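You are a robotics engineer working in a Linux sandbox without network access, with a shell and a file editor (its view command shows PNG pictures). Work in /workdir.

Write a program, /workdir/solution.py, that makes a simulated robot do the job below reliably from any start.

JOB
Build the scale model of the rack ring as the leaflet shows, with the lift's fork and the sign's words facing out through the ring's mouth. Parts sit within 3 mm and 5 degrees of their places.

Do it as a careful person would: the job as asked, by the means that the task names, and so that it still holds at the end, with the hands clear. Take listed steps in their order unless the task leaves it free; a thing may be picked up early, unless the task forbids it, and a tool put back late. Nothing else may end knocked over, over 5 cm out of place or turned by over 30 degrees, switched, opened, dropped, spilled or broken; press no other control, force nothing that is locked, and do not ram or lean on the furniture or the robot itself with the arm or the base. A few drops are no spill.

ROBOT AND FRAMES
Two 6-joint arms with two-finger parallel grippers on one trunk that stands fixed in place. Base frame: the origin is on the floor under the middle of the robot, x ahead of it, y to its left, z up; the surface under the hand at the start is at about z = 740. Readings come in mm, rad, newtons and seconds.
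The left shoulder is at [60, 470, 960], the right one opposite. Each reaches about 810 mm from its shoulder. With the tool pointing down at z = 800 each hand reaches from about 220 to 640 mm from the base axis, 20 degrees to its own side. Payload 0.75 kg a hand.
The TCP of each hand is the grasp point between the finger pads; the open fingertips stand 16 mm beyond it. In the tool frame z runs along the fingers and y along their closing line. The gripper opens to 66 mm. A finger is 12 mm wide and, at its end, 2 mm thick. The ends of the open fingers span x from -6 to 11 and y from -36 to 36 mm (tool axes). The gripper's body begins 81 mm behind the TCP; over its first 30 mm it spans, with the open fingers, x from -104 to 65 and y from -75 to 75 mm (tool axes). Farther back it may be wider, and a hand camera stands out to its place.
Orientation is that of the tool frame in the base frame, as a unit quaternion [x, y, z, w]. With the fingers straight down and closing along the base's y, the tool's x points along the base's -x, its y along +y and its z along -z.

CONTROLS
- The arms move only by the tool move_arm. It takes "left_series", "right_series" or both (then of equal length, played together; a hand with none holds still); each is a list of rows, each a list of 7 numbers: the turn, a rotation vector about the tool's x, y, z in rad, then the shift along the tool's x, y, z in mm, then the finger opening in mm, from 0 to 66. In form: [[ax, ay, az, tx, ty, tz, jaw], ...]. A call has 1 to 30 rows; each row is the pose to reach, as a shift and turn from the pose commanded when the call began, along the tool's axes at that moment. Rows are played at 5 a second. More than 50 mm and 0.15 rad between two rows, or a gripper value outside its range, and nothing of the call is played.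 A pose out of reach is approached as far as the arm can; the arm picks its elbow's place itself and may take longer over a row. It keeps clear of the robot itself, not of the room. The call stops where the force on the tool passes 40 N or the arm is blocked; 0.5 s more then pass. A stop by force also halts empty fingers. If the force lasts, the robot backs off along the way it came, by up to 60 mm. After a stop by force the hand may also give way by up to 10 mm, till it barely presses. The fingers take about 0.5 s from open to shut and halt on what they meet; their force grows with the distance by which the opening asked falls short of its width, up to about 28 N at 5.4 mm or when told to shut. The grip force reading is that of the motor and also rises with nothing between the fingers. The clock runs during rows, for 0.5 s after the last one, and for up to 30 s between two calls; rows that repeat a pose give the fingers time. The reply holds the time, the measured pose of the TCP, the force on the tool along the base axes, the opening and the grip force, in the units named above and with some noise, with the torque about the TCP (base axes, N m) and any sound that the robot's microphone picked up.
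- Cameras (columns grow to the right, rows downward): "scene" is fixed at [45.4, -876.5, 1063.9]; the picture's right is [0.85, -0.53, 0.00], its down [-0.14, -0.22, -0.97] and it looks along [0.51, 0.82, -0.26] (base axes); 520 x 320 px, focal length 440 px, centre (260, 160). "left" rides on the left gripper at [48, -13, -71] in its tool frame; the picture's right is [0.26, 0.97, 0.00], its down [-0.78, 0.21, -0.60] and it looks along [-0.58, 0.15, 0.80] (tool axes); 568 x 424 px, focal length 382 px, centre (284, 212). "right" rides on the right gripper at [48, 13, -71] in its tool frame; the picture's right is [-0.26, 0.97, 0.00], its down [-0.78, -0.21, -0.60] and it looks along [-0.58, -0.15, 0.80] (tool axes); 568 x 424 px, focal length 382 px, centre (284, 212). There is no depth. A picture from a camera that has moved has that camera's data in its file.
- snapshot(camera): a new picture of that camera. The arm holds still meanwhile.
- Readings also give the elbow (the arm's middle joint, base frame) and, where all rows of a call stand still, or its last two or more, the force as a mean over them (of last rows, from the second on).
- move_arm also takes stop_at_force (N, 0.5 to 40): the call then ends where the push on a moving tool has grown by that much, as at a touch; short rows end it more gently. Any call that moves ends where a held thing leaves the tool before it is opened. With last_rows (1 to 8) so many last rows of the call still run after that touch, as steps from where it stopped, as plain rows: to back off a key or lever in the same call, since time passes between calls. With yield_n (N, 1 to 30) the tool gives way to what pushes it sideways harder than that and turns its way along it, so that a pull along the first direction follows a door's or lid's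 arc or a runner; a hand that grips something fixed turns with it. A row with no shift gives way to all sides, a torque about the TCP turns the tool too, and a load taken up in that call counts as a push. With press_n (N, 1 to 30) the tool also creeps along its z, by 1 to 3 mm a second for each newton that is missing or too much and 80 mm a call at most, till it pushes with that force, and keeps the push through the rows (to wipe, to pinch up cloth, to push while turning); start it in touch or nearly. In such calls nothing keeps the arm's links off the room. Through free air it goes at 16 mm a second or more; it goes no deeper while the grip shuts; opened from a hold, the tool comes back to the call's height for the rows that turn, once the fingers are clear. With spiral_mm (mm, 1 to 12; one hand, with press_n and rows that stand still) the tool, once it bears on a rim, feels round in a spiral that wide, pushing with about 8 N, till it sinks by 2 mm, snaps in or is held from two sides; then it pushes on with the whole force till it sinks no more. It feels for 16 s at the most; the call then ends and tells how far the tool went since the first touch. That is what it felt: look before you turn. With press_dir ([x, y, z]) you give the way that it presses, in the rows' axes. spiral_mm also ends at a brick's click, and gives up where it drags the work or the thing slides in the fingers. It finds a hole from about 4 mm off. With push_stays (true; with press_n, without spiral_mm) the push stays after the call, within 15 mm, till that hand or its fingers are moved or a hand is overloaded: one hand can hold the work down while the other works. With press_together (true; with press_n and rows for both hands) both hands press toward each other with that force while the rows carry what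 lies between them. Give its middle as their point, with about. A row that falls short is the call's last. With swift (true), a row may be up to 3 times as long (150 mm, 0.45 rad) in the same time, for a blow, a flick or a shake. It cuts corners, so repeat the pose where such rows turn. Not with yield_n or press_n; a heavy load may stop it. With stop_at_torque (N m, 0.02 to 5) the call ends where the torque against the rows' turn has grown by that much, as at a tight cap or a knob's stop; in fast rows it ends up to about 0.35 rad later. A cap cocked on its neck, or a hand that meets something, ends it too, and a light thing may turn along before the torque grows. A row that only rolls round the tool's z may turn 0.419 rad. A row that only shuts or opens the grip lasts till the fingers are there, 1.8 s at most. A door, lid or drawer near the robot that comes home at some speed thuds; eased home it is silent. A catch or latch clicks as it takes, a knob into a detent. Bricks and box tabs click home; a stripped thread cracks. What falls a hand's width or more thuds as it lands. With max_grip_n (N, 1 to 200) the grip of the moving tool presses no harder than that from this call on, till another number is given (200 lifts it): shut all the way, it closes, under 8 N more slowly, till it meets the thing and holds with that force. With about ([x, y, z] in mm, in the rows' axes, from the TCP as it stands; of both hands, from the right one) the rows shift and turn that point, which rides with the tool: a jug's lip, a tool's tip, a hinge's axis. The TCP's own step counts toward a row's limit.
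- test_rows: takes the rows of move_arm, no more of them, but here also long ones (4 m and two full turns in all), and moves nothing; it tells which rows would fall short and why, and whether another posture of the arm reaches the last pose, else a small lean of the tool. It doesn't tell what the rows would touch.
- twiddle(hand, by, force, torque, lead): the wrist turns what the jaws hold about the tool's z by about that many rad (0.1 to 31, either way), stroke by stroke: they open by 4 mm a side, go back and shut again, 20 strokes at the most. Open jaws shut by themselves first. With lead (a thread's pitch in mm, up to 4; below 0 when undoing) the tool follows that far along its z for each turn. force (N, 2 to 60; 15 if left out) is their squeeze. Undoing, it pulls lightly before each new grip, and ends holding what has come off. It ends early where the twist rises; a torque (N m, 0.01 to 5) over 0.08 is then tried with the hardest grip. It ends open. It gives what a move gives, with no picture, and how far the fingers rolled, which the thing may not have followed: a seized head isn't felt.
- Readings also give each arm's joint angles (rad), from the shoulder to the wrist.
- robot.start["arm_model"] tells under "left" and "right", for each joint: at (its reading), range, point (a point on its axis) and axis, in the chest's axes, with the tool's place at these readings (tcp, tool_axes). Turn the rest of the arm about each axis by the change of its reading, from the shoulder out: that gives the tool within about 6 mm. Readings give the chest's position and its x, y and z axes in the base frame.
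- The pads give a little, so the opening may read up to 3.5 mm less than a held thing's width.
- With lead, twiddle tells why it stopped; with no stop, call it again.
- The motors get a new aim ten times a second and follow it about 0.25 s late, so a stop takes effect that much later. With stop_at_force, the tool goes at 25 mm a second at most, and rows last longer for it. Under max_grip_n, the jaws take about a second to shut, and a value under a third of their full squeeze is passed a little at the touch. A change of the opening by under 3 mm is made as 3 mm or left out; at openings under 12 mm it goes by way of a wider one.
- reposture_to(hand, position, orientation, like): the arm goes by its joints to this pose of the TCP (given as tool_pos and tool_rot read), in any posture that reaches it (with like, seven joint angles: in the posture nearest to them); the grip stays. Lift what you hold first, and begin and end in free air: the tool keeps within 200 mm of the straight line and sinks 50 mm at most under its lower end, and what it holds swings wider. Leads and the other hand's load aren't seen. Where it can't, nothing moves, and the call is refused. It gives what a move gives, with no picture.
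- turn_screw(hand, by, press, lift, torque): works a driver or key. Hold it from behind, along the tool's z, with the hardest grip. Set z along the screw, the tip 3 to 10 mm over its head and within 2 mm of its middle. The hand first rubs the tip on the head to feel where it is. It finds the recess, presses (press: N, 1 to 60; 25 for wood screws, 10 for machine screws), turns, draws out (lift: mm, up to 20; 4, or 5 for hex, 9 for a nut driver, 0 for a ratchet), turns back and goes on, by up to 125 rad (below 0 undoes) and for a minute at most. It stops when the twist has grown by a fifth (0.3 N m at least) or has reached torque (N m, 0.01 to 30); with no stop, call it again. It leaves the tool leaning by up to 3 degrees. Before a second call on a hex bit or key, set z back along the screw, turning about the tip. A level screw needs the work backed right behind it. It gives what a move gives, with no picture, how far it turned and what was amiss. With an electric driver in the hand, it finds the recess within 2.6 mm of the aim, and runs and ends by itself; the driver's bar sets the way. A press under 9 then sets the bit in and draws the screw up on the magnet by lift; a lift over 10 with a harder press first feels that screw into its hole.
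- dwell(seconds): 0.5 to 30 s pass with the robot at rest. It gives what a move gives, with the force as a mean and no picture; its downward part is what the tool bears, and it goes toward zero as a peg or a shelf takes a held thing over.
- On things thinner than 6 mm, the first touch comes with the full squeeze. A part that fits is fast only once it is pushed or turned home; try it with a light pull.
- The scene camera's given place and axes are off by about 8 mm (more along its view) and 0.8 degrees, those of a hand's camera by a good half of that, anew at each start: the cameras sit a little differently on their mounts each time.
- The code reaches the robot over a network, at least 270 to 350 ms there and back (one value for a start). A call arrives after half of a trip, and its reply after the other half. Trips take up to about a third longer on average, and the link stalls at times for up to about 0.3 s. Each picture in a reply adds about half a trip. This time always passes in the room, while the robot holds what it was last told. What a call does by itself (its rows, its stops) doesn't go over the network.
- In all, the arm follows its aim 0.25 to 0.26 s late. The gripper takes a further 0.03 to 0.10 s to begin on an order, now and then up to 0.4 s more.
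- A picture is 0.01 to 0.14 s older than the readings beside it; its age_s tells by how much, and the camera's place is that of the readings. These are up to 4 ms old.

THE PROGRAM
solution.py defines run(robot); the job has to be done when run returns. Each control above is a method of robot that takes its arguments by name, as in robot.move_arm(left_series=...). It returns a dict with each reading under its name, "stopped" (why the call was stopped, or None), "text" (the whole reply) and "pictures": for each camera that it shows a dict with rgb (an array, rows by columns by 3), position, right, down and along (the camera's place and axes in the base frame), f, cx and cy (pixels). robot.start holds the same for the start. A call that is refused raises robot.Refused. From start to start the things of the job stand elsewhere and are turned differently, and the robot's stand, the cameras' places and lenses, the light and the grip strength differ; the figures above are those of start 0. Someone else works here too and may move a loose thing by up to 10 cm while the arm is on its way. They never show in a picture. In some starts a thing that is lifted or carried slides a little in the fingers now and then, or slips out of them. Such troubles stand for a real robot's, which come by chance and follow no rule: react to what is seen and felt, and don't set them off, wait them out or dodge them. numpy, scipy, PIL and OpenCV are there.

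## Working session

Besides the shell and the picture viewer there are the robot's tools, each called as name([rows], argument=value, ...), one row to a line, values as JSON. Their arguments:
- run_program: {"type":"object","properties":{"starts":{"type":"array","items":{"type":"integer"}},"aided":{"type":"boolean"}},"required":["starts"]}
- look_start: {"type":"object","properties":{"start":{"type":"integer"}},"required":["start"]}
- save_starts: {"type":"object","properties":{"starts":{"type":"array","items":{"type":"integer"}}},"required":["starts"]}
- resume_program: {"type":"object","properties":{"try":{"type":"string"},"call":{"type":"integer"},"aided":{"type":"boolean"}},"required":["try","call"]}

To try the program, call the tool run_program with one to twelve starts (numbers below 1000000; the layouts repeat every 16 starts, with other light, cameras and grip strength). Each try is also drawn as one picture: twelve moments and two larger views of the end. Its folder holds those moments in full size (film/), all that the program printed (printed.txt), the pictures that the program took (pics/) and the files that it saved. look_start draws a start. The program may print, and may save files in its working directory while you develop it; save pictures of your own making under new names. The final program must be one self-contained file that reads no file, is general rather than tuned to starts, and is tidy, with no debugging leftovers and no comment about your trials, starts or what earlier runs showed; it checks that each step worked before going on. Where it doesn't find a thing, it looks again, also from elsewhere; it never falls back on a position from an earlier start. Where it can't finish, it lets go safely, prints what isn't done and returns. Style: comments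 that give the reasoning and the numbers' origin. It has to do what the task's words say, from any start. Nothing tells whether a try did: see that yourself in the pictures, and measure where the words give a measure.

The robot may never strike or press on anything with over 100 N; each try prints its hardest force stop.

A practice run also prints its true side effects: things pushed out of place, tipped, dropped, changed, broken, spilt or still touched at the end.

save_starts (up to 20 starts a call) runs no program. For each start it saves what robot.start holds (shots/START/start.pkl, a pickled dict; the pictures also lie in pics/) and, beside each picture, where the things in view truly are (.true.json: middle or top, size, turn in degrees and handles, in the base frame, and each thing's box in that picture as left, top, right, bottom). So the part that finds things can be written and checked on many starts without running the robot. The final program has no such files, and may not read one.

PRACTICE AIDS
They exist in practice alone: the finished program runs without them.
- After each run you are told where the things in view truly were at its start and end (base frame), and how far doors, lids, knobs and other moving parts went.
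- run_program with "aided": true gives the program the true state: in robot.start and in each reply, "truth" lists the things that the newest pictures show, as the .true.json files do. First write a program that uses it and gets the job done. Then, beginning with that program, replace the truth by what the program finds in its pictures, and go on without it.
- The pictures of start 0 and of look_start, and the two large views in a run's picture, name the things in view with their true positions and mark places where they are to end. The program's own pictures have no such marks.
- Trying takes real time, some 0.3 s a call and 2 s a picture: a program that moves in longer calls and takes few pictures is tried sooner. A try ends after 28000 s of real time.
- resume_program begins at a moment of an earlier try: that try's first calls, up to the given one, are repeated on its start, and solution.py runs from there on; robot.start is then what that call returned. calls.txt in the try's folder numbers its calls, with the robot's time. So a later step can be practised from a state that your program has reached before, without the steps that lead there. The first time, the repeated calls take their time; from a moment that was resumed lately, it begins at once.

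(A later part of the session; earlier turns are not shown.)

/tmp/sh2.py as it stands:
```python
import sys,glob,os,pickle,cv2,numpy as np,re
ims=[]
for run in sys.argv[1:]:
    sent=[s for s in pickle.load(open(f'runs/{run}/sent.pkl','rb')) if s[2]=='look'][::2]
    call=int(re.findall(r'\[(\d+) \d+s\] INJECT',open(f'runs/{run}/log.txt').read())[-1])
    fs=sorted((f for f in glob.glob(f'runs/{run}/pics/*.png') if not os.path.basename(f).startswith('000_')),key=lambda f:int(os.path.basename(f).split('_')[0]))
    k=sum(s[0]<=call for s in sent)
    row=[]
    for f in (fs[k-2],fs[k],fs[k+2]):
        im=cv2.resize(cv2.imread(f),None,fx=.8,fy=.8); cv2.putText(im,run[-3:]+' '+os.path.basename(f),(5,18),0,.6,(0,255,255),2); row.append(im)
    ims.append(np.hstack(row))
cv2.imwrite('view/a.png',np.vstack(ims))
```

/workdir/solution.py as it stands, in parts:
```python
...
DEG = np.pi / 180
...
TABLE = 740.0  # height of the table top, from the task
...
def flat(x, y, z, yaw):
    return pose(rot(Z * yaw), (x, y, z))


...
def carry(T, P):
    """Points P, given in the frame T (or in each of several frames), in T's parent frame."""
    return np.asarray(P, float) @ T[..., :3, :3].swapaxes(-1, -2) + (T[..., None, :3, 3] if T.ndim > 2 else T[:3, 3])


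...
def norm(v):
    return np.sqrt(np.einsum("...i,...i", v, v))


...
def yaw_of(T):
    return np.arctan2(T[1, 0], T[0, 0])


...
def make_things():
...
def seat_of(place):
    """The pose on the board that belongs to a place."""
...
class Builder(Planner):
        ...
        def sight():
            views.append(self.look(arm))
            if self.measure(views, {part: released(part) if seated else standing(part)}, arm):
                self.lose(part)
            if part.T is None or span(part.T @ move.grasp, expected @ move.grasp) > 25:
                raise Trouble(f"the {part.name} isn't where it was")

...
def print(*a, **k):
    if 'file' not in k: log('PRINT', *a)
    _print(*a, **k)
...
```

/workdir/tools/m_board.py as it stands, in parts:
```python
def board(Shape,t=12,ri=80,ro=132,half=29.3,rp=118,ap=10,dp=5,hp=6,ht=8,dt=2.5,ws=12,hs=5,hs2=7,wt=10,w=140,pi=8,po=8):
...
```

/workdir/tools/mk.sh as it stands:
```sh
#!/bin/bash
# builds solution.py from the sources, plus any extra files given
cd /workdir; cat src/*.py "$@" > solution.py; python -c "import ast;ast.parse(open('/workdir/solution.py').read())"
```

```bash
cd /workdir; python /tmp/sh2.py 078_start203; grep -E "BEST" runs/078_start203/log.txt | tail -12 | cut -c1-100; tools/mk.sh; grep -c "harness" solution.py; wc -l solution.py; python -m pyflakes solution.py 2>&1 | head
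```

```text
[366 731s]   BEST fork 740.0 0.16 None
[369 739s]   BEST fork 752.0 0.54 None
[369 739s]   BEST fork seat 0.21 None
[383 772s]   BEST fork 740.0 0.00 None
[386 782s]   BEST fork 752.0 0.50 None
[386 782s]   BEST fork seat 0.20 None
[412 837s]   BEST fork 740.0 0.00 None
[415 846s]   BEST fork 752.0 0.46 None
[415 846s]   BEST fork seat 0.20 None
[441 916s]   BEST fork 740.0 0.08 None
[444 927s]   BEST fork 752.0 0.46 None
[444 927s]   BEST fork seat 0.18 None
0
2437 solution.py
python3.13: No module named pyflakes
```

View /workdir/view/a.png

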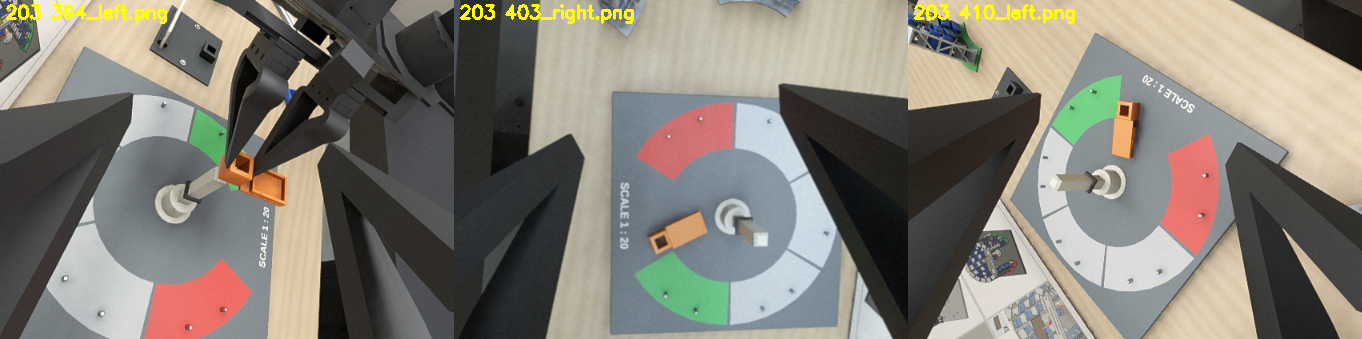

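```bash
cd /workdir; cp -r src keep/src_079; sed -n 1,24p solution.py; grep -nE "#.*\b(trial|start [0-9]|earlier run|practice|truth|debug)" solution.py | head; grep -nE "open\(|pickle|truth|import " solution.py; awk 'length>140' solution.py | wc -l; python - <<'EOF'
import ast,re
s=open('/workdir/solution.py').read(); t=ast.parse(s)
names=[n.name for n in ast.walk(t) if isinstance(n,(ast.FunctionDef,ast.ClassDef))]+[x.id for n in t.body if isinstance(n,ast.Assign) for tt in n.targets for x in ast.walk(tt) if isinstance(x,ast.Name)]
print([n for n in set(names) if len(re.findall(r'\b'+n+r'\b',s))<2])
EOF
```

```text
import collections
import functools
import itertools

import cv2
import numpy as np
from scipy import fft
from scipy.linalg import block_diag
from scipy.optimize import least_squares
from scipy.sparse.csgraph import shortest_path
from scipy.spatial import ConvexHull, cKDTree
from scipy.spatial.transform import Rotation

# ======================================================================================
# Poses: 4 x 4 matrices, millimetres and radians
# ======================================================================================

DEG = np.pi / 180
X, Y, Z = np.eye(3)
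TABLE = 740.0  # height of the table top, from the task


def pose(R=np.eye(3), p=(0, 0, 0)):
    T = np.zeros(np.broadcast_shapes(np.shape(R)[:-2], np.shape(p)[:-1]) + (4, 4))
1:import collections
2:import functools
3:import itertools
5:import cv2
6:import numpy as np
7:from scipy import fft
8:from scipy.linalg import block_diag
9:from scipy.optimize import least_squares
10:from scipy.sparse.csgraph import shortest_path
11:from scipy.spatial import ConvexHull, cKDTree
12:from scipy.spatial.transform import Rotation
0
['run']
```

```bash
cd /workdir; ls src; sed -n 1,16p src/d_parts.py; cat > /tmp/head.txt <<'EOF'
"""Builds the scale model of the rack ring in the leaflet's order: pedestal, mast, fork, bin, the three
plain rack sections, the red and the green one, tie beam, sign.

The arms' readings are off by more than the parts' fits allow, so everything goes by sight. Each part is known
by its shape, whose edges are fitted to the hand cameras' pictures; the board serves to calibrate both arms.
One hand lines a part up while the other one's camera watches from the side, and it is then felt home and checked.
A part that has been moved, has slipped or doesn't sit is looked for and placed again. One that has fallen over
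can't be stood up: the program then lets go, says what isn't done and returns.
"""

EOF
cat /tmp/head.txt src/a_geom.py > /tmp/a_geom.py && cp /tmp/a_geom.py src/a_geom.py; tools/mk.sh; head -14 solution.py; md5sum solution.py; cp solution.py keep/solution_final_a.py
```

```text
a_geom.py
b_kin.py
c_shape.py
d_parts.py
e_fit.py
f_find.py
g_world.py
h_arm.py
i_bench.py
j_look.py
k_plan.py
l_build.py
# ======================================================================================
# The kit. Outer sizes are nominal, details are measured from close-up pictures (to about 0.1 mm).
# Each part's origin is the middle of its underside. The ring's mouth is the board's -y.
# ======================================================================================

BOARD_SIZE = 280.0
DECK = 12.0  # the board's top above the table
FIELDS = {"green": -30, "right": 30, "back": 90, "left": 150, "red": 210}  # degrees round the stud
PEG_RADIUS, PIN_RADIUS = 119.45, 105.2  # of the circles that pegs and top pins stand on
PEGS = np.vstack([arc(PEG_RADIUS, a - 10, a + 10, 1) for a in FIELDS.values()])
BARE_DECK = at_height(circle(55, 12), DECK)  # inside the fields the board is a neutral grey
RACK_RADIUS, RACK_HEIGHT = 100.7, 108.0  # ring's centre to a section's origin; top of its caps
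BAYS, BAY_IN, BAY_OUT = (-20, 0, 20), 93.0, 117.4
SOCKET_DEPTH, COLLAR_TOP, SLEEVE_AT, TRAY_AT, TRAY_FLOOR, SLOT_DEPTH = 15.0, 38.0, 22.1, -14.0, 3.0, 6.8
HOLDER_PLATE, HOLDER_SIGN_AT = 4.0, 62.0

"""Builds the scale model of the rack ring in the leaflet's order: pedestal, mast, fork, bin, the three
plain rack sections, the red and the green one, tie beam, sign.

The arms' readings are off by more than the parts' fits allow, so everything goes by sight. Each part is known
by its shape, whose edges are fitted to the hand cameras' pictures; the board serves to calibrate both arms.
One hand lines a part up while the other one's camera watches from the side, and it is then felt home and checked.
A part that has been moved, has slipped or doesn't sit is looked for and placed again. One that has fallen over
can't be stood up: the program then lets go, says what isn't done and returns.
"""

import collections
import functools
import itertools

dd626217de046f4b140bfc793464f543  solution.py
```

run_program(starts=[104,105,106,107,108,109,110,111,112,113,114,115])

```text
start 104: the program ran to its end; ended at 1550 s after 892 calls; force stops 0; side effects: none; picture: runs/079_start104/film.png
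truly, at the start (base frame, mm): model board middle [487.0, -18.0, 750.0], turned -92.0 degrees; red footed rack section middle [545.0, 445.0, 800.0], turned -159.0 degrees; rack section middle [397.0, 240.0, 794.0], turned -106.0 degrees; rack section middle [546.0, 252.0, 794.0], turned -110.0 degrees; rack section middle [735.0, 231.0, 794.0], turned -93.0 degrees; green footed rack section middle [564.0, -516.0, 800.0], turned 2.0 degrees; model pedestal middle [540.0, -376.0, 753.0], turned 26.0 degrees; model lift mast middle [557.0, -230.0, 788.0], turned -90.0 degrees; model lift fork middle [383.0, -385.0, 749.0], turned -76.0 degrees; model bin middle [484.0, -275.0, 748.0], turned -5.0 degrees; model tie beam middle [674.0, -448.0, 744.0], turned 93.0 degrees; model sign middle [619.0, -230.0, 760.0], turned -90.0 degrees
truly, at the end (base frame, mm): model board middle [487.0, -18.0, 750.0], turned -92.0 degrees; red footed rack section middle [441.0, 70.0, 812.0], turned 28.0 degrees; rack section middle [534.0, -107.0, 806.0], turned -152.0 degrees; rack section middle [588.0, -22.0, 806.0], turned -92.0 degrees; rack section middle [541.0, 67.0, 806.0], turned -32.0 degrees; green footed rack section middle [434.0, -103.0, 812.0], turned 149.0 degrees; model pedestal middle [488.0, -18.0, 765.0], turned 88.0 degrees; model lift mast middle [486.0, -18.0, 807.0], turned -92.0 degrees; model lift fork middle [464.0, -18.0, 809.0], turned -92.0 degrees; model bin middle [449.0, -18.0, 809.0], turned 88.0 degrees; model tie beam middle [406.0, -16.0, 864.0], turned 88.0 degrees; model sign middle [406.0, -17.0, 878.0], turned -93.0 degrees
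The model is built.

start 105: the program ran to its end; ended at 785 s after 432 calls; force stops 0; side effects: none; picture: runs/079_start105/film.png
truly, at the start (base frame, mm): model board middle [443.0, -12.0, 750.0], turned -90.0 degrees; red footed rack section middle [324.0, 468.0, 800.0], turned -155.0 degrees; rack section middle [269.0, 215.0, 794.0], turned 133.0 degrees; rack section middle [387.0, 261.0, 794.0], turned -93.0 degrees; rack section middle [534.0, 312.0, 794.0], turned -72.0 degrees; green footed rack section middle [573.0, -426.0, 800.0], turned 59.0 degrees; model pedestal middle [320.0, -291.0, 753.0], turned 176.0 degrees; model lift mast middle [457.0, -230.0, 788.0], turned -90.0 degrees; model lift fork middle [608.0, -295.0, 749.0], turned 145.0 degrees; model bin middle [311.0, -198.0, 748.0], turned -121.0 degrees; model tie beam middle [367.0, -445.0, 744.0], turned 71.0 degrees; model sign middle [519.0, -230.0, 760.0], turned -90.0 degrees; leaflet middle [705.0, 24.0, 873.0], turned -92.0 degrees
truly, at the end (base frame, mm): model board middle [443.0, -12.0, 750.0], turned -90.0 degrees; red footed rack section middle [324.0, 468.0, 800.0], turned -155.0 degrees; rack section middle [269.0, 215.0, 794.0], turned 133.0 degrees; rack section middle [343.0, 280.0, 764.0], turned -84.0 degrees; rack section middle [534.0, 312.0, 794.0], turned -72.0 degrees; green footed rack section middle [573.0, -426.0, 800.0], turned 59.0 degrees; model pedestal middle [444.0, -12.0, 765.0], turned -90.0 degrees; model lift mast middle [442.0, -11.0, 807.0], turned -90.0 degrees; model lift fork middle [420.0, -12.0, 809.0], turned -90.0 degrees; model bin middle [406.0, -11.0, 809.0], turned -89.0 degrees; model tie beam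 middle [367.0, -445.0, 744.0], turned 71.0 degrees; model sign middle [519.0, -230.0, 760.0], turned -90.0 degrees
Trouble: the left arm was stopped: stopped in row 6 (left hand): the held thing left the tool; the commanded pose is now the measured one.
Gave up: the plain rack section 2 wasn't found. Not done: right, back, left, red, green, tie beam, sign.

start 106: the program ran to its end; ended at 1608 s after 918 calls; force stops 0; side effects: none; picture: runs/079_start106/film.png
truly, at the start (base frame, mm): model board middle [510.0, -50.0, 750.0], turned -90.0 degrees; red footed rack section middle [394.0, 338.0, 800.0], turned -94.0 degrees; rack section middle [342.0, 188.0, 794.0], turned -31.0 degrees; rack section middle [603.0, 371.0, 794.0], turned -84.0 degrees; rack section middle [537.0, 224.0, 794.0], turned -154.0 degrees; green footed rack section middle [674.0, -399.0, 800.0], turned 44.0 degrees; model pedestal middle [353.0, -330.0, 753.0], turned 113.0 degrees; model lift mast middle [557.0, -280.0, 788.0], turned -90.0 degrees; model lift fork middle [390.0, -250.0, 749.0], turned -130.0 degrees; model bin middle [462.0, -281.0, 748.0], turned -153.0 degrees; model tie beam middle [439.0, -461.0, 744.0], turned 77.0 degrees; model sign middle [619.0, -280.0, 760.0], turned -90.0 degrees
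truly, at the end (base frame, mm): model board middle [510.0, -50.0, 750.0], turned -90.0 degrees; red footed rack section middle [460.0, 37.0, 812.0], turned 30.0 degrees; rack section middle [560.0, -137.0, 806.0], turned -150.0 degrees; rack section middle [610.0, -50.0, 806.0], turned -90.0 degrees; rack section middle [561.0, 37.0, 806.0], turned -30.0 degrees; green footed rack section middle [460.0, -137.0, 812.0], turned 149.0 degrees; model pedestal middle [510.0, -50.0, 765.0], turned 90.0 degrees; model lift mast middle [509.0, -50.0, 807.0], turned -90.0 degrees; model lift fork middle [487.0, -49.0, 809.0], turned -90.0 degrees; model bin middle [473.0, -48.0, 809.0], turned -90.0 degrees; model tie beam middle [431.0, -50.0, 864.0], turned 90.0 degrees; model sign middle [431.0, -50.0, 878.0], turned -90.0 degrees
The model is built.

start 107: the program ran to its end; ended at 1412 s after 797 calls; force stops 0; side effects: none; picture: runs/079_start107/film.png
truly, at the start (base frame, mm): model board middle [439.0, 6.0, 750.0], turned -85.0 degrees; red footed rack section middle [620.0, 352.0, 800.0], turned 61.0 degrees; rack section middle [291.0, 262.0, 794.0], turned -93.0 degrees; rack section middle [329.0, 414.0, 794.0], turned -13.0 degrees; rack section middle [443.0, 275.0, 794.0], turned -2.0 degrees; green footed rack section middle [474.0, -411.0, 800.0], turned -96.0 degrees; model pedestal middle [375.0, -191.0, 753.0], turned 155.0 degrees; model lift mast middle [457.0, -230.0, 788.0], turned -90.0 degrees; model lift fork middle [651.0, -395.0, 749.0], turned -150.0 degrees; model bin middle [296.0, -255.0, 748.0], turned -154.0 degrees; model tie beam middle [332.0, -461.0, 744.0], turned -41.0 degrees; model sign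 middle [519.0, -230.0, 760.0], turned -90.0 degrees
truly, at the end (base frame, mm): model board middle [439.0, 6.0, 750.0], turned -85.0 degrees; red footed rack section middle [383.0, 89.0, 812.0], turned 35.0 degrees; rack section middle [497.0, -76.0, 806.0], turned -145.0 degrees; rack section middle [483.0, 97.0, 806.0], turned -26.0 degrees; rack section middle [539.0, 14.0, 806.0], turned -86.0 degrees; green footed rack section middle [396.0, -83.0, 812.0], turned 155.0 degrees; model pedestal middle [439.0, 7.0, 765.0], turned 95.0 degrees; model lift mast middle [438.0, 7.0, 807.0], turned -85.0 degrees; model lift fork middle [416.0, 5.0, 809.0], turned -85.0 degrees; model bin middle [401.0, 3.0, 809.0], turned -85.0 degrees; model tie beam middle [360.0, 1.0, 864.0], turned -86.0 degrees; model sign middle [360.0, 1.0, 878.0], turned -86.0 degrees
Trouble: the pedestal isn't where it was.
The model is built.

start 108: the program ran to its end; ended at 1553 s after 827 calls; force stops 0; side effects: none; picture: runs/079_start108/film.png
truly, at the start (base frame, mm): model board middle [481.0, -101.0, 750.0], turned -96.0 degrees; red footed rack section middle [482.0, 314.0, 800.0], turned 138.0 degrees; rack section middle [379.0, 168.0, 794.0], turned -67.0 degrees; rack section middle [496.0, 162.0, 794.0], turned -88.0 degrees; rack section middle [640.0, 168.0, 794.0], turned 93.0 degrees; green footed rack section middle [705.0, -437.0, 800.0], turned -106.0 degrees; model pedestal middle [352.0, -317.0, 753.0], turned 64.0 degrees; model lift mast middle [557.0, -330.0, 788.0], turned -90.0 degrees; model lift fork middle [565.0, -447.0, 749.0], turned -160.0 degrees; model bin middle [429.0, -346.0, 748.0], turned 125.0 degrees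; model tie beam middle [558.0, -539.0, 744.0], turned -9.0 degrees; model sign middle [619.0, -330.0, 760.0], turned -90.0 degrees
truly, at the end (base frame, mm): model board middle [481.0, -101.0, 750.0], turned -96.0 degrees; red footed rack section middle [441.0, -9.0, 812.0], turned 25.0 degrees; rack section middle [521.0, -193.0, 806.0], turned -156.0 degrees; rack section middle [580.0, -112.0, 806.0], turned -96.0 degrees; rack section middle [540.0, -21.0, 806.0], turned -36.0 degrees; green footed rack section middle [421.0, -182.0, 812.0], turned 144.0 degrees; model pedestal middle [481.0, -101.0, 765.0], turned -6.0 degrees; model lift mast middle [480.0, -100.0, 807.0], turned -96.0 degrees; model lift fork middle [458.0, -98.0, 809.0], turned -96.0 degrees; model bin middle [443.0, -97.0, 809.0], turned -96.0 degrees; model tie beam middle [402.0, -92.0, 864.0], turned 83.0 degrees; model sign middle [402.0, -91.0, 878.0], turned -97.0 degrees
The model is built.

start 109: the program ran to its end; ended at 1478 s after 831 calls; force stops 0; side effects: none; picture: runs/079_start109/film.png
truly, at the start (base frame, mm): model board middle [453.0, -13.0, 750.0], turned -95.0 degrees; red footed rack section middle [436.0, 440.0, 800.0], turned -163.0 degrees; rack section middle [302.0, 361.0, 794.0], turned 68.0 degrees; rack section middle [416.0, 271.0, 794.0], turned -97.0 degrees; rack section middle [557.0, 229.0, 794.0], turned 22.0 degrees; green footed rack section middle [640.0, -381.0, 800.0], turned -35.0 degrees; model pedestal middle [446.0, -289.0, 753.0], turned 169.0 degrees; model lift mast middle [507.0, -230.0, 788.0], turned -90.0 degrees; model lift fork middle [362.0, -205.0, 749.0], turned 111.0 degrees; model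 bin middle [264.0, -94.0, 748.0], turned 177.0 degrees; model tie beam middle [374.0, -418.0, 744.0], turned -88.0 degrees; model sign middle [569.0, -230.0, 760.0], turned -90.0 degrees
truly, at the end (base frame, mm): model board middle [453.0, -13.0, 750.0], turned -95.0 degrees; red footed rack section middle [410.0, 77.0, 812.0], turned 25.0 degrees; rack section middle [511.0, 69.0, 806.0], turned -34.0 degrees; rack section middle [497.0, -104.0, 806.0], turned -155.0 degrees; rack section middle [553.0, -22.0, 806.0], turned -95.0 degrees; green footed rack section middle [396.0, -96.0, 812.0], turned 146.0 degrees; model pedestal middle [454.0, -13.0, 765.0], turned 175.0 degrees; model lift mast middle [452.0, -13.0, 807.0], turned -95.0 degrees; model lift fork middle [430.0, -11.0, 809.0], turned -95.0 degrees; model bin middle [416.0, -10.0, 809.0], turned -95.0 degrees; model tie beam middle [373.0, -7.0, 864.0], turned -94.0 degrees; model sign middle [373.0, -6.0, 878.0], turned -94.0 degrees
The model is built.

start 110: the program ran to its end; ended at 1628 s after 934 calls; force stops 0; side effects: none; picture: runs/079_start110/film.png
truly, at the start (base frame, mm): model board middle [522.0, -103.0, 750.0], turned -93.0 degrees; red footed rack section middle [531.0, 318.0, 800.0], turned -155.0 degrees; rack section middle [399.0, 131.0, 794.0], turned 120.0 degrees; rack section middle [520.0, 159.0, 794.0], turned -107.0 degrees; rack section middle [652.0, 232.0, 794.0], turned -90.0 degrees; green footed rack section middle [663.0, -535.0, 800.0], turned -14.0 degrees; model pedestal middle [357.0, -353.0, 753.0], turned -57.0 degrees; model lift mast middle [557.0, -330.0, 788.0], turned -90.0 degrees; model lift fork middle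 [723.0, -445.0, 749.0], turned -2.0 degrees; model bin middle [493.0, -315.0, 748.0], turned 3.0 degrees; model tie beam middle [487.0, -552.0, 744.0], turned -89.0 degrees; model sign middle [619.0, -330.0, 760.0], turned -90.0 degrees; leaflet middle [828.0, -144.0, 873.0], turned -100.0 degrees
truly, at the end (base frame, mm): model board middle [522.0, -103.0, 750.0], turned -93.0 degrees; red footed rack section middle [477.0, -13.0, 812.0], turned 26.0 degrees; rack section middle [567.0, -193.0, 806.0], turned -154.0 degrees; rack section middle [622.0, -108.0, 806.0], turned -94.0 degrees; rack section middle [577.0, -19.0, 806.0], turned -33.0 degrees; green footed rack section middle [468.0, -187.0, 812.0], turned 147.0 degrees; model pedestal middle [522.0, -103.0, 765.0], turned -3.0 degrees; model lift mast middle [520.0, -103.0, 807.0], turned -93.0 degrees; model lift fork middle [498.0, -103.0, 809.0], turned -93.0 degrees; model bin middle [483.0, -103.0, 809.0], turned 87.0 degrees; model tie beam middle [443.0, -98.0, 864.0], turned -93.0 degrees; model sign middle [443.0, -99.0, 878.0], turned -93.0 degrees
The model is built.

start 111: the program ran to its end; ended at 1326 s after 790 calls; force stops 0; side effects: none; picture: runs/079_start111/film.png
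truly, at the start (base frame, mm): model board middle [435.0, 97.0, 750.0], turned -89.0 degrees; red footed rack section middle [485.0, 559.0, 800.0], turned -50.0 degrees; rack section middle [429.0, 349.0, 794.0], turned -19.0 degrees; rack section middle [334.0, 507.0, 794.0], turned -112.0 degrees; rack section middle [585.0, 330.0, 794.0], turned -174.0 degrees; green footed rack section middle [463.0, -420.0, 800.0], turned 95.0 degrees; model pedestal middle [461.0, -218.0, 753.0], turned 29.0 degrees; model lift mast middle [507.0, -130.0, 788.0], turned -90.0 degrees; model lift fork middle [298.0, -133.0, 749.0], turned -144.0 degrees; model bin middle [434.0, -117.0, 748.0], turned 65.0 degrees; model tie beam middle [370.0, -150.0, 744.0], turned 85.0 degrees; model sign middle [569.0, -130.0, 760.0], turned -90.0 degrees; leaflet middle [761.0, -37.0, 873.0], turned -110.0 degrees
truly, at the end (base frame, mm): model board middle [435.0, 97.0, 750.0], turned -89.0 degrees; red footed rack section middle [383.0, 183.0, 812.0], turned 31.0 degrees; rack section middle [536.0, 99.0, 806.0], turned -89.0 degrees; rack section middle [487.0, 11.0, 806.0], turned -148.0 degrees; rack section middle [484.0, 185.0, 806.0], turned -29.0 degrees; green footed rack section middle [387.0, 9.0, 812.0], turned 150.0 degrees; model pedestal middle [435.0, 97.0, 765.0], turned 91.0 degrees; model lift mast middle [433.0, 98.0, 807.0], turned -89.0 degrees; model lift fork middle [411.0, 97.0, 809.0], turned -89.0 degrees; model bin middle [396.0, 96.0, 809.0], turned 91.0 degrees; model tie beam middle [355.0, 96.0, 864.0], turned 91.0 degrees; model sign middle [355.0, 96.0, 878.0], turned -89.0 degrees
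The model is built.

start 112: the program ran to its end; ended at 1664 s after 922 calls; force stops 0; side effects: none; picture: runs/079_start112/film.png
truly, at the start (base frame, mm): model board middle [454.0, -16.0, 750.0], turned -177.0 degrees; red footed rack section middle [361.0, 467.0, 800.0], turned -127.0 degrees; rack section middle [359.0, 260.0, 794.0], turned -23.0 degrees; rack section middle [545.0, 402.0, 794.0], turned -11.0 degrees; rack section middle [508.0, 233.0, 794.0], turned -138.0 degrees; green footed rack section middle [610.0, -384.0, 800.0], turned 82.0 degrees; model pedestal middle [506.0, -443.0, 753.0], turned 34.0 degrees; model lift mast middle [507.0, -230.0, 788.0], turned -90.0 degrees; model lift fork middle [655.0, -236.0, 749.0], turned -9.0 degrees; model bin middle [373.0, -389.0, 748.0], turned 45.0 degrees; model tie beam middle [353.0, -275.0, 744.0], turned -161.0 degrees; model sign middle [569.0, -230.0, 760.0], turned -90.0 degrees; leaflet middle [732.0, 82.0, 873.0], turned -89.0 degrees
truly, at the end (base frame, mm): model board middle [454.0, -16.0, 750.0], turned -177.0 degrees; red footed rack section middle [538.0, 38.0, 812.0], turned -57.0 degrees; rack section middle [543.0, -61.0, 806.0], turned -118.0 degrees; rack section middle [459.0, -116.0, 806.0], turned -177.0 degrees; rack section middle [370.0, -71.0, 806.0], turned 123.0 degrees; green footed rack section middle [365.0, 29.0, 812.0], turned 63.0 degrees; model pedestal middle [454.0, -16.0, 765.0], turned 93.0 degrees; model lift mast middle [454.0, -14.0, 807.0], turned -87.0 degrees; model lift fork middle [453.0, 8.0, 809.0], turned -177.0 degrees; model bin middle [451.0, 22.0, 809.0], turned 4.0 degrees; model tie beam middle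 [450.0, 65.0, 864.0], turned 3.0 degrees; model sign middle [451.0, 65.0, 878.0], turned -177.0 degrees
Trouble: not as expected: mast.
The model is built.

start 113: the program ran to its end; ended at 1537 s after 877 calls; force stops 0; side effects: none; picture: runs/079_start113/film.png
truly, at the start (base frame, mm): model board middle [483.0, -40.0, 750.0], turned -90.0 degrees; red footed rack section middle [460.0, 390.0, 800.0], turned 104.0 degrees; rack section middle [382.0, 197.0, 794.0], turned 159.0 degrees; rack section middle [524.0, 181.0, 794.0], turned -86.0 degrees; rack section middle [668.0, 302.0, 794.0], turned 103.0 degrees; green footed rack section middle [661.0, -394.0, 800.0], turned 167.0 degrees; model pedestal middle [476.0, -268.0, 753.0], turned 25.0 degrees; model lift mast middle [557.0, -280.0, 788.0], turned -90.0 degrees; model lift fork middle [381.0, -249.0, 749.0], turned 141.0 degrees; model bin middle [670.0, -150.0, 748.0], turned 164.0 degrees; model tie beam middle [400.0, -421.0, 744.0], turned -34.0 degrees; model sign middle [619.0, -280.0, 760.0], turned -90.0 degrees
truly, at the end (base frame, mm): model board middle [483.0, -40.0, 750.0], turned -90.0 degrees; red footed rack section middle [432.0, 46.0, 812.0], turned 29.0 degrees; rack section middle [533.0, -127.0, 806.0], turned -150.0 degrees; rack section middle [583.0, -40.0, 806.0], turned -90.0 degrees; rack section middle [532.0, 46.0, 806.0], turned -31.0 degrees; green footed rack section middle [433.0, -127.0, 812.0], turned 150.0 degrees; model pedestal middle [483.0, -40.0, 765.0], turned 89.0 degrees; model lift mast middle [481.0, -40.0, 807.0], turned -91.0 degrees; model lift fork middle [459.0, -40.0, 809.0], turned -91.0 degrees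; model bin middle [444.0, -39.0, 809.0], turned 89.0 degrees; model tie beam middle [402.0, -40.0, 864.0], turned -89.0 degrees; model sign middle [402.0, -39.0, 878.0], turned -89.0 degrees
Trouble: the bin isn't where it was.
The model is built.

start 114: the program ran to its end; ended at 1723 s after 936 calls; force stops 0; side effects: none; picture: runs/079_start114/film.png
truly, at the start (base frame, mm): model board middle [517.0, 50.0, 750.0], turned -96.0 degrees; red footed rack section middle [535.0, 527.0, 800.0], turned -122.0 degrees; rack section middle [371.0, 437.0, 794.0], turned 74.0 degrees; rack section middle [486.0, 306.0, 794.0], turned -61.0 degrees; rack section middle [664.0, 321.0, 794.0], turned -175.0 degrees; green footed rack section middle [646.0, -343.0, 800.0], turned 5.0 degrees; model pedestal middle [404.0, -461.0, 753.0], turned -64.0 degrees; model lift mast middle [557.0, -180.0, 788.0], turned -90.0 degrees; model lift fork middle [750.0, -246.0, 749.0], turned 121.0 degrees; model bin middle [500.0, -147.0, 748.0], turned 2.0 degrees; model tie beam middle [385.0, -315.0, 744.0], turned 89.0 degrees; model sign middle [619.0, -180.0, 760.0], turned -90.0 degrees
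truly, at the end (base frame, mm): model board middle [517.0, 51.0, 750.0], turned -96.0 degrees; red footed rack section middle [476.0, 142.0, 812.0], turned 24.0 degrees; rack section middle [617.0, 40.0, 806.0], turned -96.0 degrees; rack section middle [559.0, -41.0, 806.0], turned -156.0 degrees; rack section middle [575.0, 132.0, 806.0], turned -36.0 degrees; green footed rack section middle [458.0, -30.0, 812.0], turned 144.0 degrees; model pedestal middle [517.0, 50.0, 765.0], turned -95.0 degrees; model lift mast middle [516.0, 50.0, 807.0], turned -95.0 degrees; model lift fork middle [494.0, 52.0, 809.0], turned -95.0 degrees; model bin middle [480.0, 54.0, 809.0], turned 85.0 degrees; model tie beam middle [437.0, 60.0, 864.0], turned 83.0 degrees; model sign middle [437.0, 60.0, 878.0], turned -97.0 degrees
The model is built.

start 115: the program ran to its end; ended at 1570 s after 855 calls; force stops 0; side effects: none; picture: runs/079_start115/film.png
truly, at the start (base frame, mm): model board middle [434.0, 97.0, 750.0], turned -92.0 degrees; red footed rack section middle [427.0, 435.0, 800.0], turned 72.0 degrees; rack section middle [289.0, 332.0, 794.0], turned -95.0 degrees; rack section middle [300.0, 523.0, 794.0], turned 90.0 degrees; rack section middle [565.0, 383.0, 794.0], turned -26.0 degrees; green footed rack section middle [572.0, -316.0, 800.0], turned -76.0 degrees; model pedestal middle [296.0, -383.0, 753.0], turned -138.0 degrees; model lift mast middle [457.0, -130.0, 788.0], turned -90.0 degrees; model lift fork middle [401.0, -241.0, 749.0], turned 30.0 degrees; model bin middle [584.0, -183.0, 748.0], turned -95.0 degrees; model tie beam middle [298.0, -249.0, 744.0], turned 67.0 degrees; model sign middle [519.0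, -130.0, 760.0], turned -90.0 degrees; leaflet middle [762.0, 151.0, 873.0], turned -88.0 degrees
truly, at the end (base frame, mm): model board middle [434.0, 97.0, 750.0], turned -92.0 degrees; red footed rack section middle [387.0, 185.0, 812.0], turned 28.0 degrees; rack section middle [482.0, 9.0, 806.0], turned -151.0 degrees; rack section middle [487.0, 182.0, 806.0], turned -31.0 degrees; rack section middle [534.0, 94.0, 806.0], turned -92.0 degrees; green footed rack section middle [381.0, 12.0, 812.0], turned 149.0 degrees; model pedestal middle [434.0, 97.0, 765.0], turned -2.0 degrees; model lift mast middle [433.0, 97.0, 807.0], turned -92.0 degrees; model lift fork middle [410.0, 98.0, 809.0], turned -92.0 degrees; model bin middle [396.0, 99.0, 809.0], turned -91.0 degrees; model tie beam middle [353.0, 100.0, 864.0], turned -92.0 degrees; model sign middle [354.0, 101.0, 878.0], turned -92.0 degrees
The model is built.
```

```bash
cd /workdir; md5sum solution.py; cat > /tmp/chk.py <<'EOF'
exec(open('/workdir/solution.py').read())
# board(x,y,yaw); then parts as (x,y,z,yaw): red, plain x3, green, pedestal, mast, fork, bin, beam, sign
D={104:[(487,-18,-92),(441,70,812,28),(534,-107,806,-152),(588,-22,806,-92),(541,67,806,-32),(434,-103,812,149),(488,-18,765,88),(486,-18,807,-92),(464,-18,809,-92),(449,-18,809,88),(406,-16,864,88),(406,-17,878,-93)],
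106:[(510,-50,-90),(460,37,812,30),(560,-137,806,-150),(610,-50,806,-90),(561,37,806,-30),(460,-137,812,149),(510,-50,765,90),(509,-50,807,-90),(487,-49,809,-90),(473,-48,809,-90),(431,-50,864,90),(431,-50,878,-90)],
107:[(439,6,-85),(383,89,812,35),(497,-76,806,-145),(539,14,806,-86),(483,97,806,-26),(396,-83,812,155),(439,7,765,95),(438,7,807,-85),(416,5,809,-85),(401,3,809,-85),(360,1,864,-86),(360,1,878,-86)],
108:[(481,-101,-96),(441,-9,812,25),(521,-193,806,-156),(580,-112,806,-96),(540,-21,806,-36),(421,-182,812,144),(481,-101,765,-6),(480,-100,807,-96),(458,-98,809,-96),(443,-97,809,-96),(402,-92,864,83),(402,-91,878,-97)],
109:[(453,-13,-95),(410,77,812,25),(497,-104,806,-155),(553,-22,806,-95),(511,69,806,-34),(396,-96,812,146),(454,-13,765,175),(452,-13,807,-95),(430,-11,809,-95),(416,-10,809,-95),(373,-7,864,-94),(373,-6,878,-94)],
110:[(522,-103,-93),(477,-13,812,26),(567,-193,806,-154),(622,-108,806,-94),(577,-19,806,-33),(468,-187,812,147),(522,-103,765,-3),(520,-103,807,-93),(498,-103,809,-93),(483,-103,809,87),(443,-98,864,-93),(443,-99,878,-93)],
111:[(435,97,-89),(383,183,812,31),(487,11,806,-148),(536,99,806,-89),(484,185,806,-29),(387,9,812,150),(435,97,765,91),(433,98,807,-89),(411,97,809,-89),(396,96,809,91),(355,96,864,91),(355,96,878,-89)],
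112:[(454,-16,-177),(538,38,812,-57),(370,-71,806,123),(459,-116,806,-177),(543,-61,806,-118),(365,29,812,63),(454,-16,765,93),(454,-14,807,-87),(453,8,809,-177),(451,22,809,4),(450,65,864,3),(451,65,878,-177)],
113:[(483,-40,-90),(432,46,812,29),(533,-127,806,-150),(583,-40,806,-90),(532,46,806,-31),(433,-127,812,150),(483,-40,765,89),(481,-40,807,-91),(459,-40,809,-91),(444,-39,809,89),(402,-40,864,-89),(402,-39,878,-89)],
114:[(517,51,-96),(476,142,812,24),(559,-41,806,-156),(617,40,806,-96),(575,132,806,-36),(458,-30,812,144),(517,50,765,-95),(516,50,807,-95),(494,52,809,-95),(480,54,809,85),(437,60,864,83),(437,60,878,-97)],
115:[(434,97,-92),(387,185,812,28),(482,9,806,-151),(534,94,806,-92),(487,182,806,-31),(381,12,812,149),(434,97,765,-2),(433,97,807,-92),(410,98,809,-92),(396,99,809,-91),(353,100,864,-92),(354,101,878,-92)]}
th=make_things(); names=['red','right','back','left','green','pedestal','mast','fork','bin','tie beam','sign']
part={n:next(t for t in th.values() if t.name.startswith('plain' if n in('right','back','left') else n)) for n in names}
E={n:[] for n in names}
for s,(b,*ps) in D.items():
    B=flat(b[0],b[1],TABLE,b[2]*DEG)
    for n,p in zip(names,ps):
        t=part[n]; c=(t.shape.corners.min(0)+t.shape.corners.max(0))/2; T=B@seat_of(n); d=np.array(p[:3])-carry(T,c); per=360/t.turns
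        E[n].append([*(d@B[:3,:3]),(p[3]-yaw_of(T)/DEG+per/2)%per-per/2])
for n,e in E.items():
    e=np.array(e); print(f'{n:9s} mean',e.mean(0).round(1),'max dist %.1f'%norm(e[:,:3]).max(),'max yaw %.0f'%np.abs(e[:,3]).max())
import cv2
rows=[cv2.resize(cv2.imread(f'runs/079_start{s}/film.png')[600:1000,:640],None,fx=.75,fy=.75) for s in (105,106,109,112,114,115)]
cv2.imwrite('view/a.png',np.vstack([np.hstack(rows[:3]),np.hstack(rows[3:])]))
EOF
python /tmp/chk.py; cat runs/079_start105/printed.txt; ls runs/079_start105/film | head -20; tail -3 runs/079_start105/calls.txt
```

```text
dd626217de046f4b140bfc793464f543  solution.py
red       mean [ 0.6  0.5  1.  -0.1] max dist 2.1 max yaw 1
right     mean [-0.3  0.   0.   0.1] max dist 1.4 max yaw 1
back      mean [ 0.2 -0.5  0.  -0.2] max dist 1.3 max yaw 1
left      mean [ 0.7 -0.1  0.  -0.1] max dist 1.9 max yaw 1
green     mean [-0.6  0.4  1.   0.1] max dist 2.6 max yaw 1
pedestal  mean [-0.   0.2 -0.   0. ] max dist 1.0 max yaw 1
mast      mean [-0.2 -1.4  0.   0. ] max dist 2.2 max yaw 1
fork      mean [ 0.  -1.4 -1.   0. ] max dist 2.5 max yaw 1
bin       mean [ 0.2 -2.  -3.2  0.2] max dist 4.7 max yaw 1
tie beam  mean [-0.3  0.4 -0.5 -0.1] max dist 2.4 max yaw 1
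sign      mean [-0.6  0.5 -0.2 -0.2] max dist 2.4 max yaw 1
Trouble: the left arm was stopped: stopped in row 6 (left hand): the held thing left the tool; the commanded pose is now the measured one.
Gave up: the plain rack section 2 wasn't found. Not done: right, back, left, red, green, tie beam, sign.
00_0s.png
01_28s.png
02_65s.png
03_97s.png
04_126s.png
05_181s.png
06_234s.png
07_329s.png
08_411s.png
09_516s.png
10_713s.png
11_785s.png
430 773.5 s dwell
431 773.8 s snapshot
432 785.3 s move_arm
```

View /workdir/runs/079_start105/film.png

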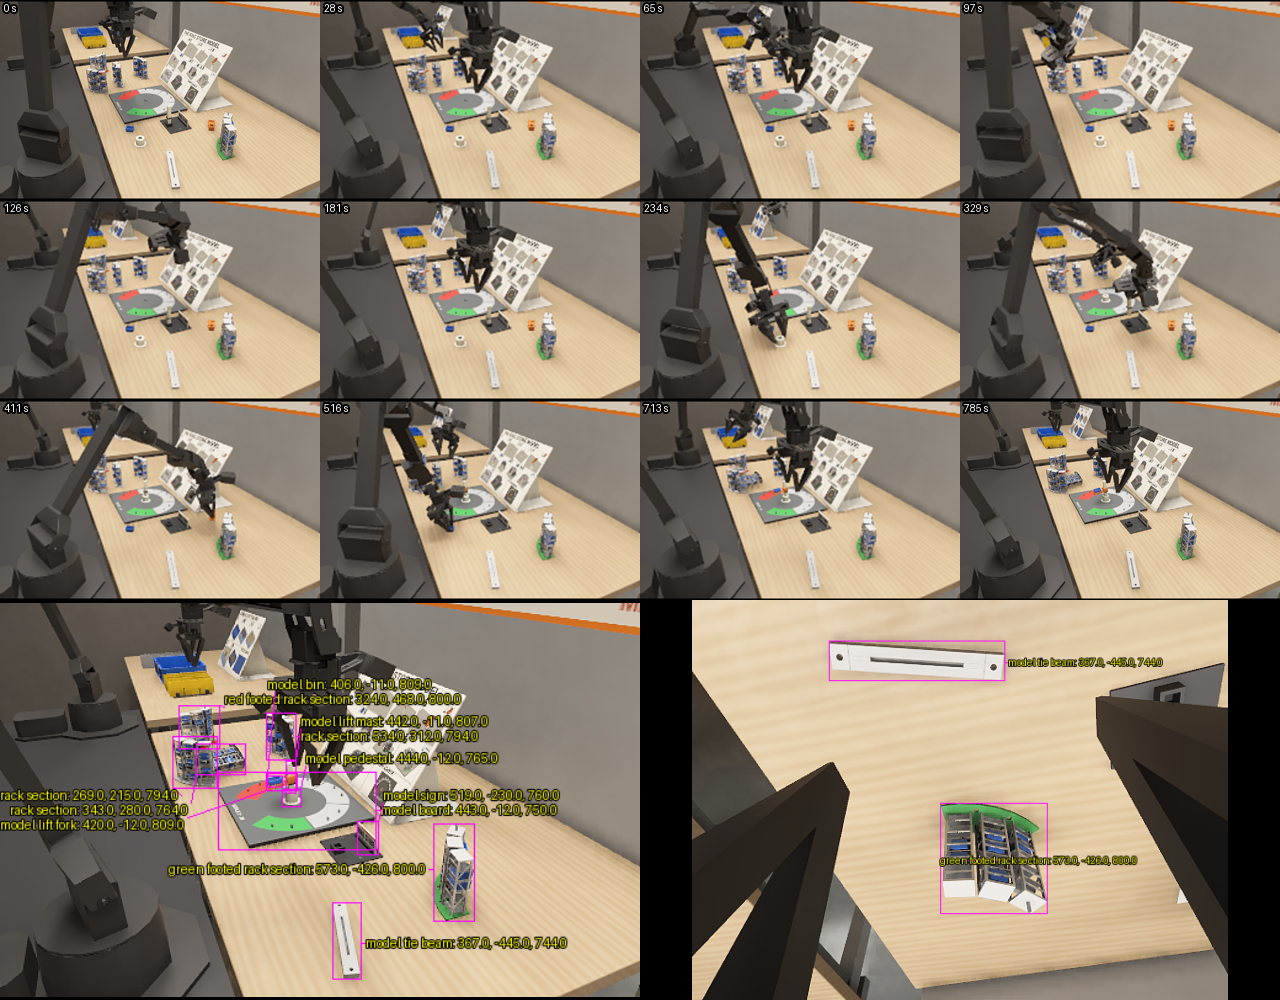

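View /workdir/view/a.png

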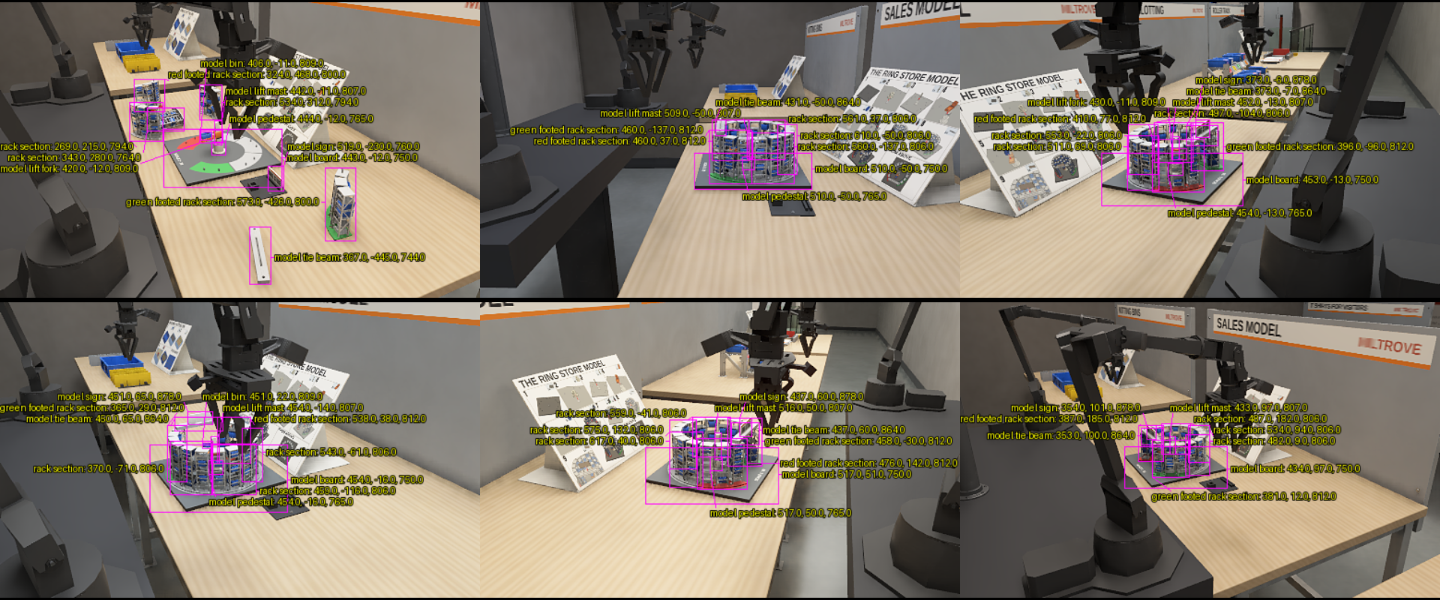

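```bash
cd /workdir; python - <<'EOF'
import cv2,glob,os,numpy as np
def pics(s): return sorted((f for f in glob.glob(f'runs/079_start{s}/pics/*.png') if not os.path.basename(f).startswith('000_')),key=lambda f:int(os.path.basename(f).split('_')[0]))
ims=[]
for s in (104,106,107,108,109,110,111,112,113,114,115):
    im=cv2.resize(cv2.imread(pics(s)[-1]),None,fx=.68,fy=.68,interpolation=cv2.INTER_AREA); cv2.putText(im,str(s),(5,20),0,.7,(0,255,255),2); ims.append(im)
p=pics(105); im=cv2.resize(cv2.imread(p[-22]),None,fx=.68,fy=.68,interpolation=cv2.INTER_AREA); cv2.putText(im,'105',(5,20),0,.7,(0,255,255),2); ims.append(im)
cv2.imwrite('view/b.png',np.vstack([np.hstack(ims[k:k+4]) for k in (0,4,8)]))
EOF
grep -n "" runs/079_start105/calls.txt | sed -n '335,362p' | cut -c1-60 | tr '\n' ';'
```

```text
335:335 582.2 s snapshot;336:336 602.5 s move_arm;337:337 603.8 s dwell;338:338 604.0 s snapshot;339:339 605.8 s move_arm;340:340 607.1 s dwell;341:341 607.4 s snapshot;342:342 609.2 s move_arm;343:343 610.4 s move_arm;344:344 611.4 s move_arm;345:345 612.4 s move_arm;346:346 613.4 s move_arm;347:347 614.4 s move_arm;348:348 616.9 s move_arm;349:349 619.3 s move_arm;350:350 620.3 s reposture_to;351:351 622.3 s move_arm;352:352 626.4 s move_arm;353:353 628.8 s move_arm;354:354 630.1 s dwell;355:355 630.4 s snapshot;356:356 632.6 s move_arm;357:357 633.9 s dwell;358:358 634.2 s snapshot;359:359 638.8 s move_arm;360:360 641.2 s move_arm;361:361 642.5 s dwell;362:362 642.8 s snapshot;
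```

View /workdir/view/b.png

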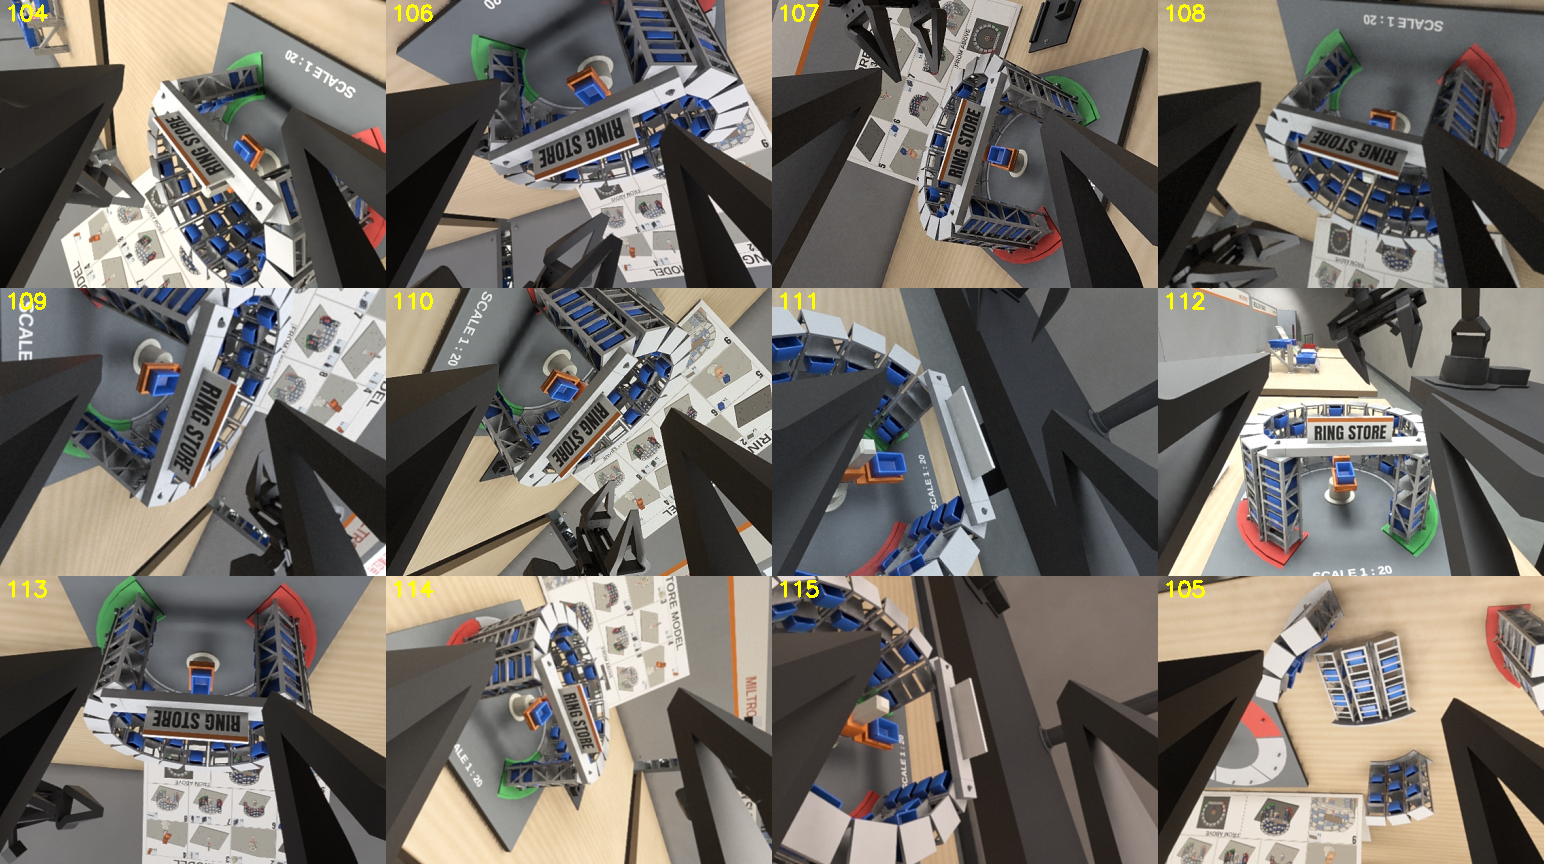

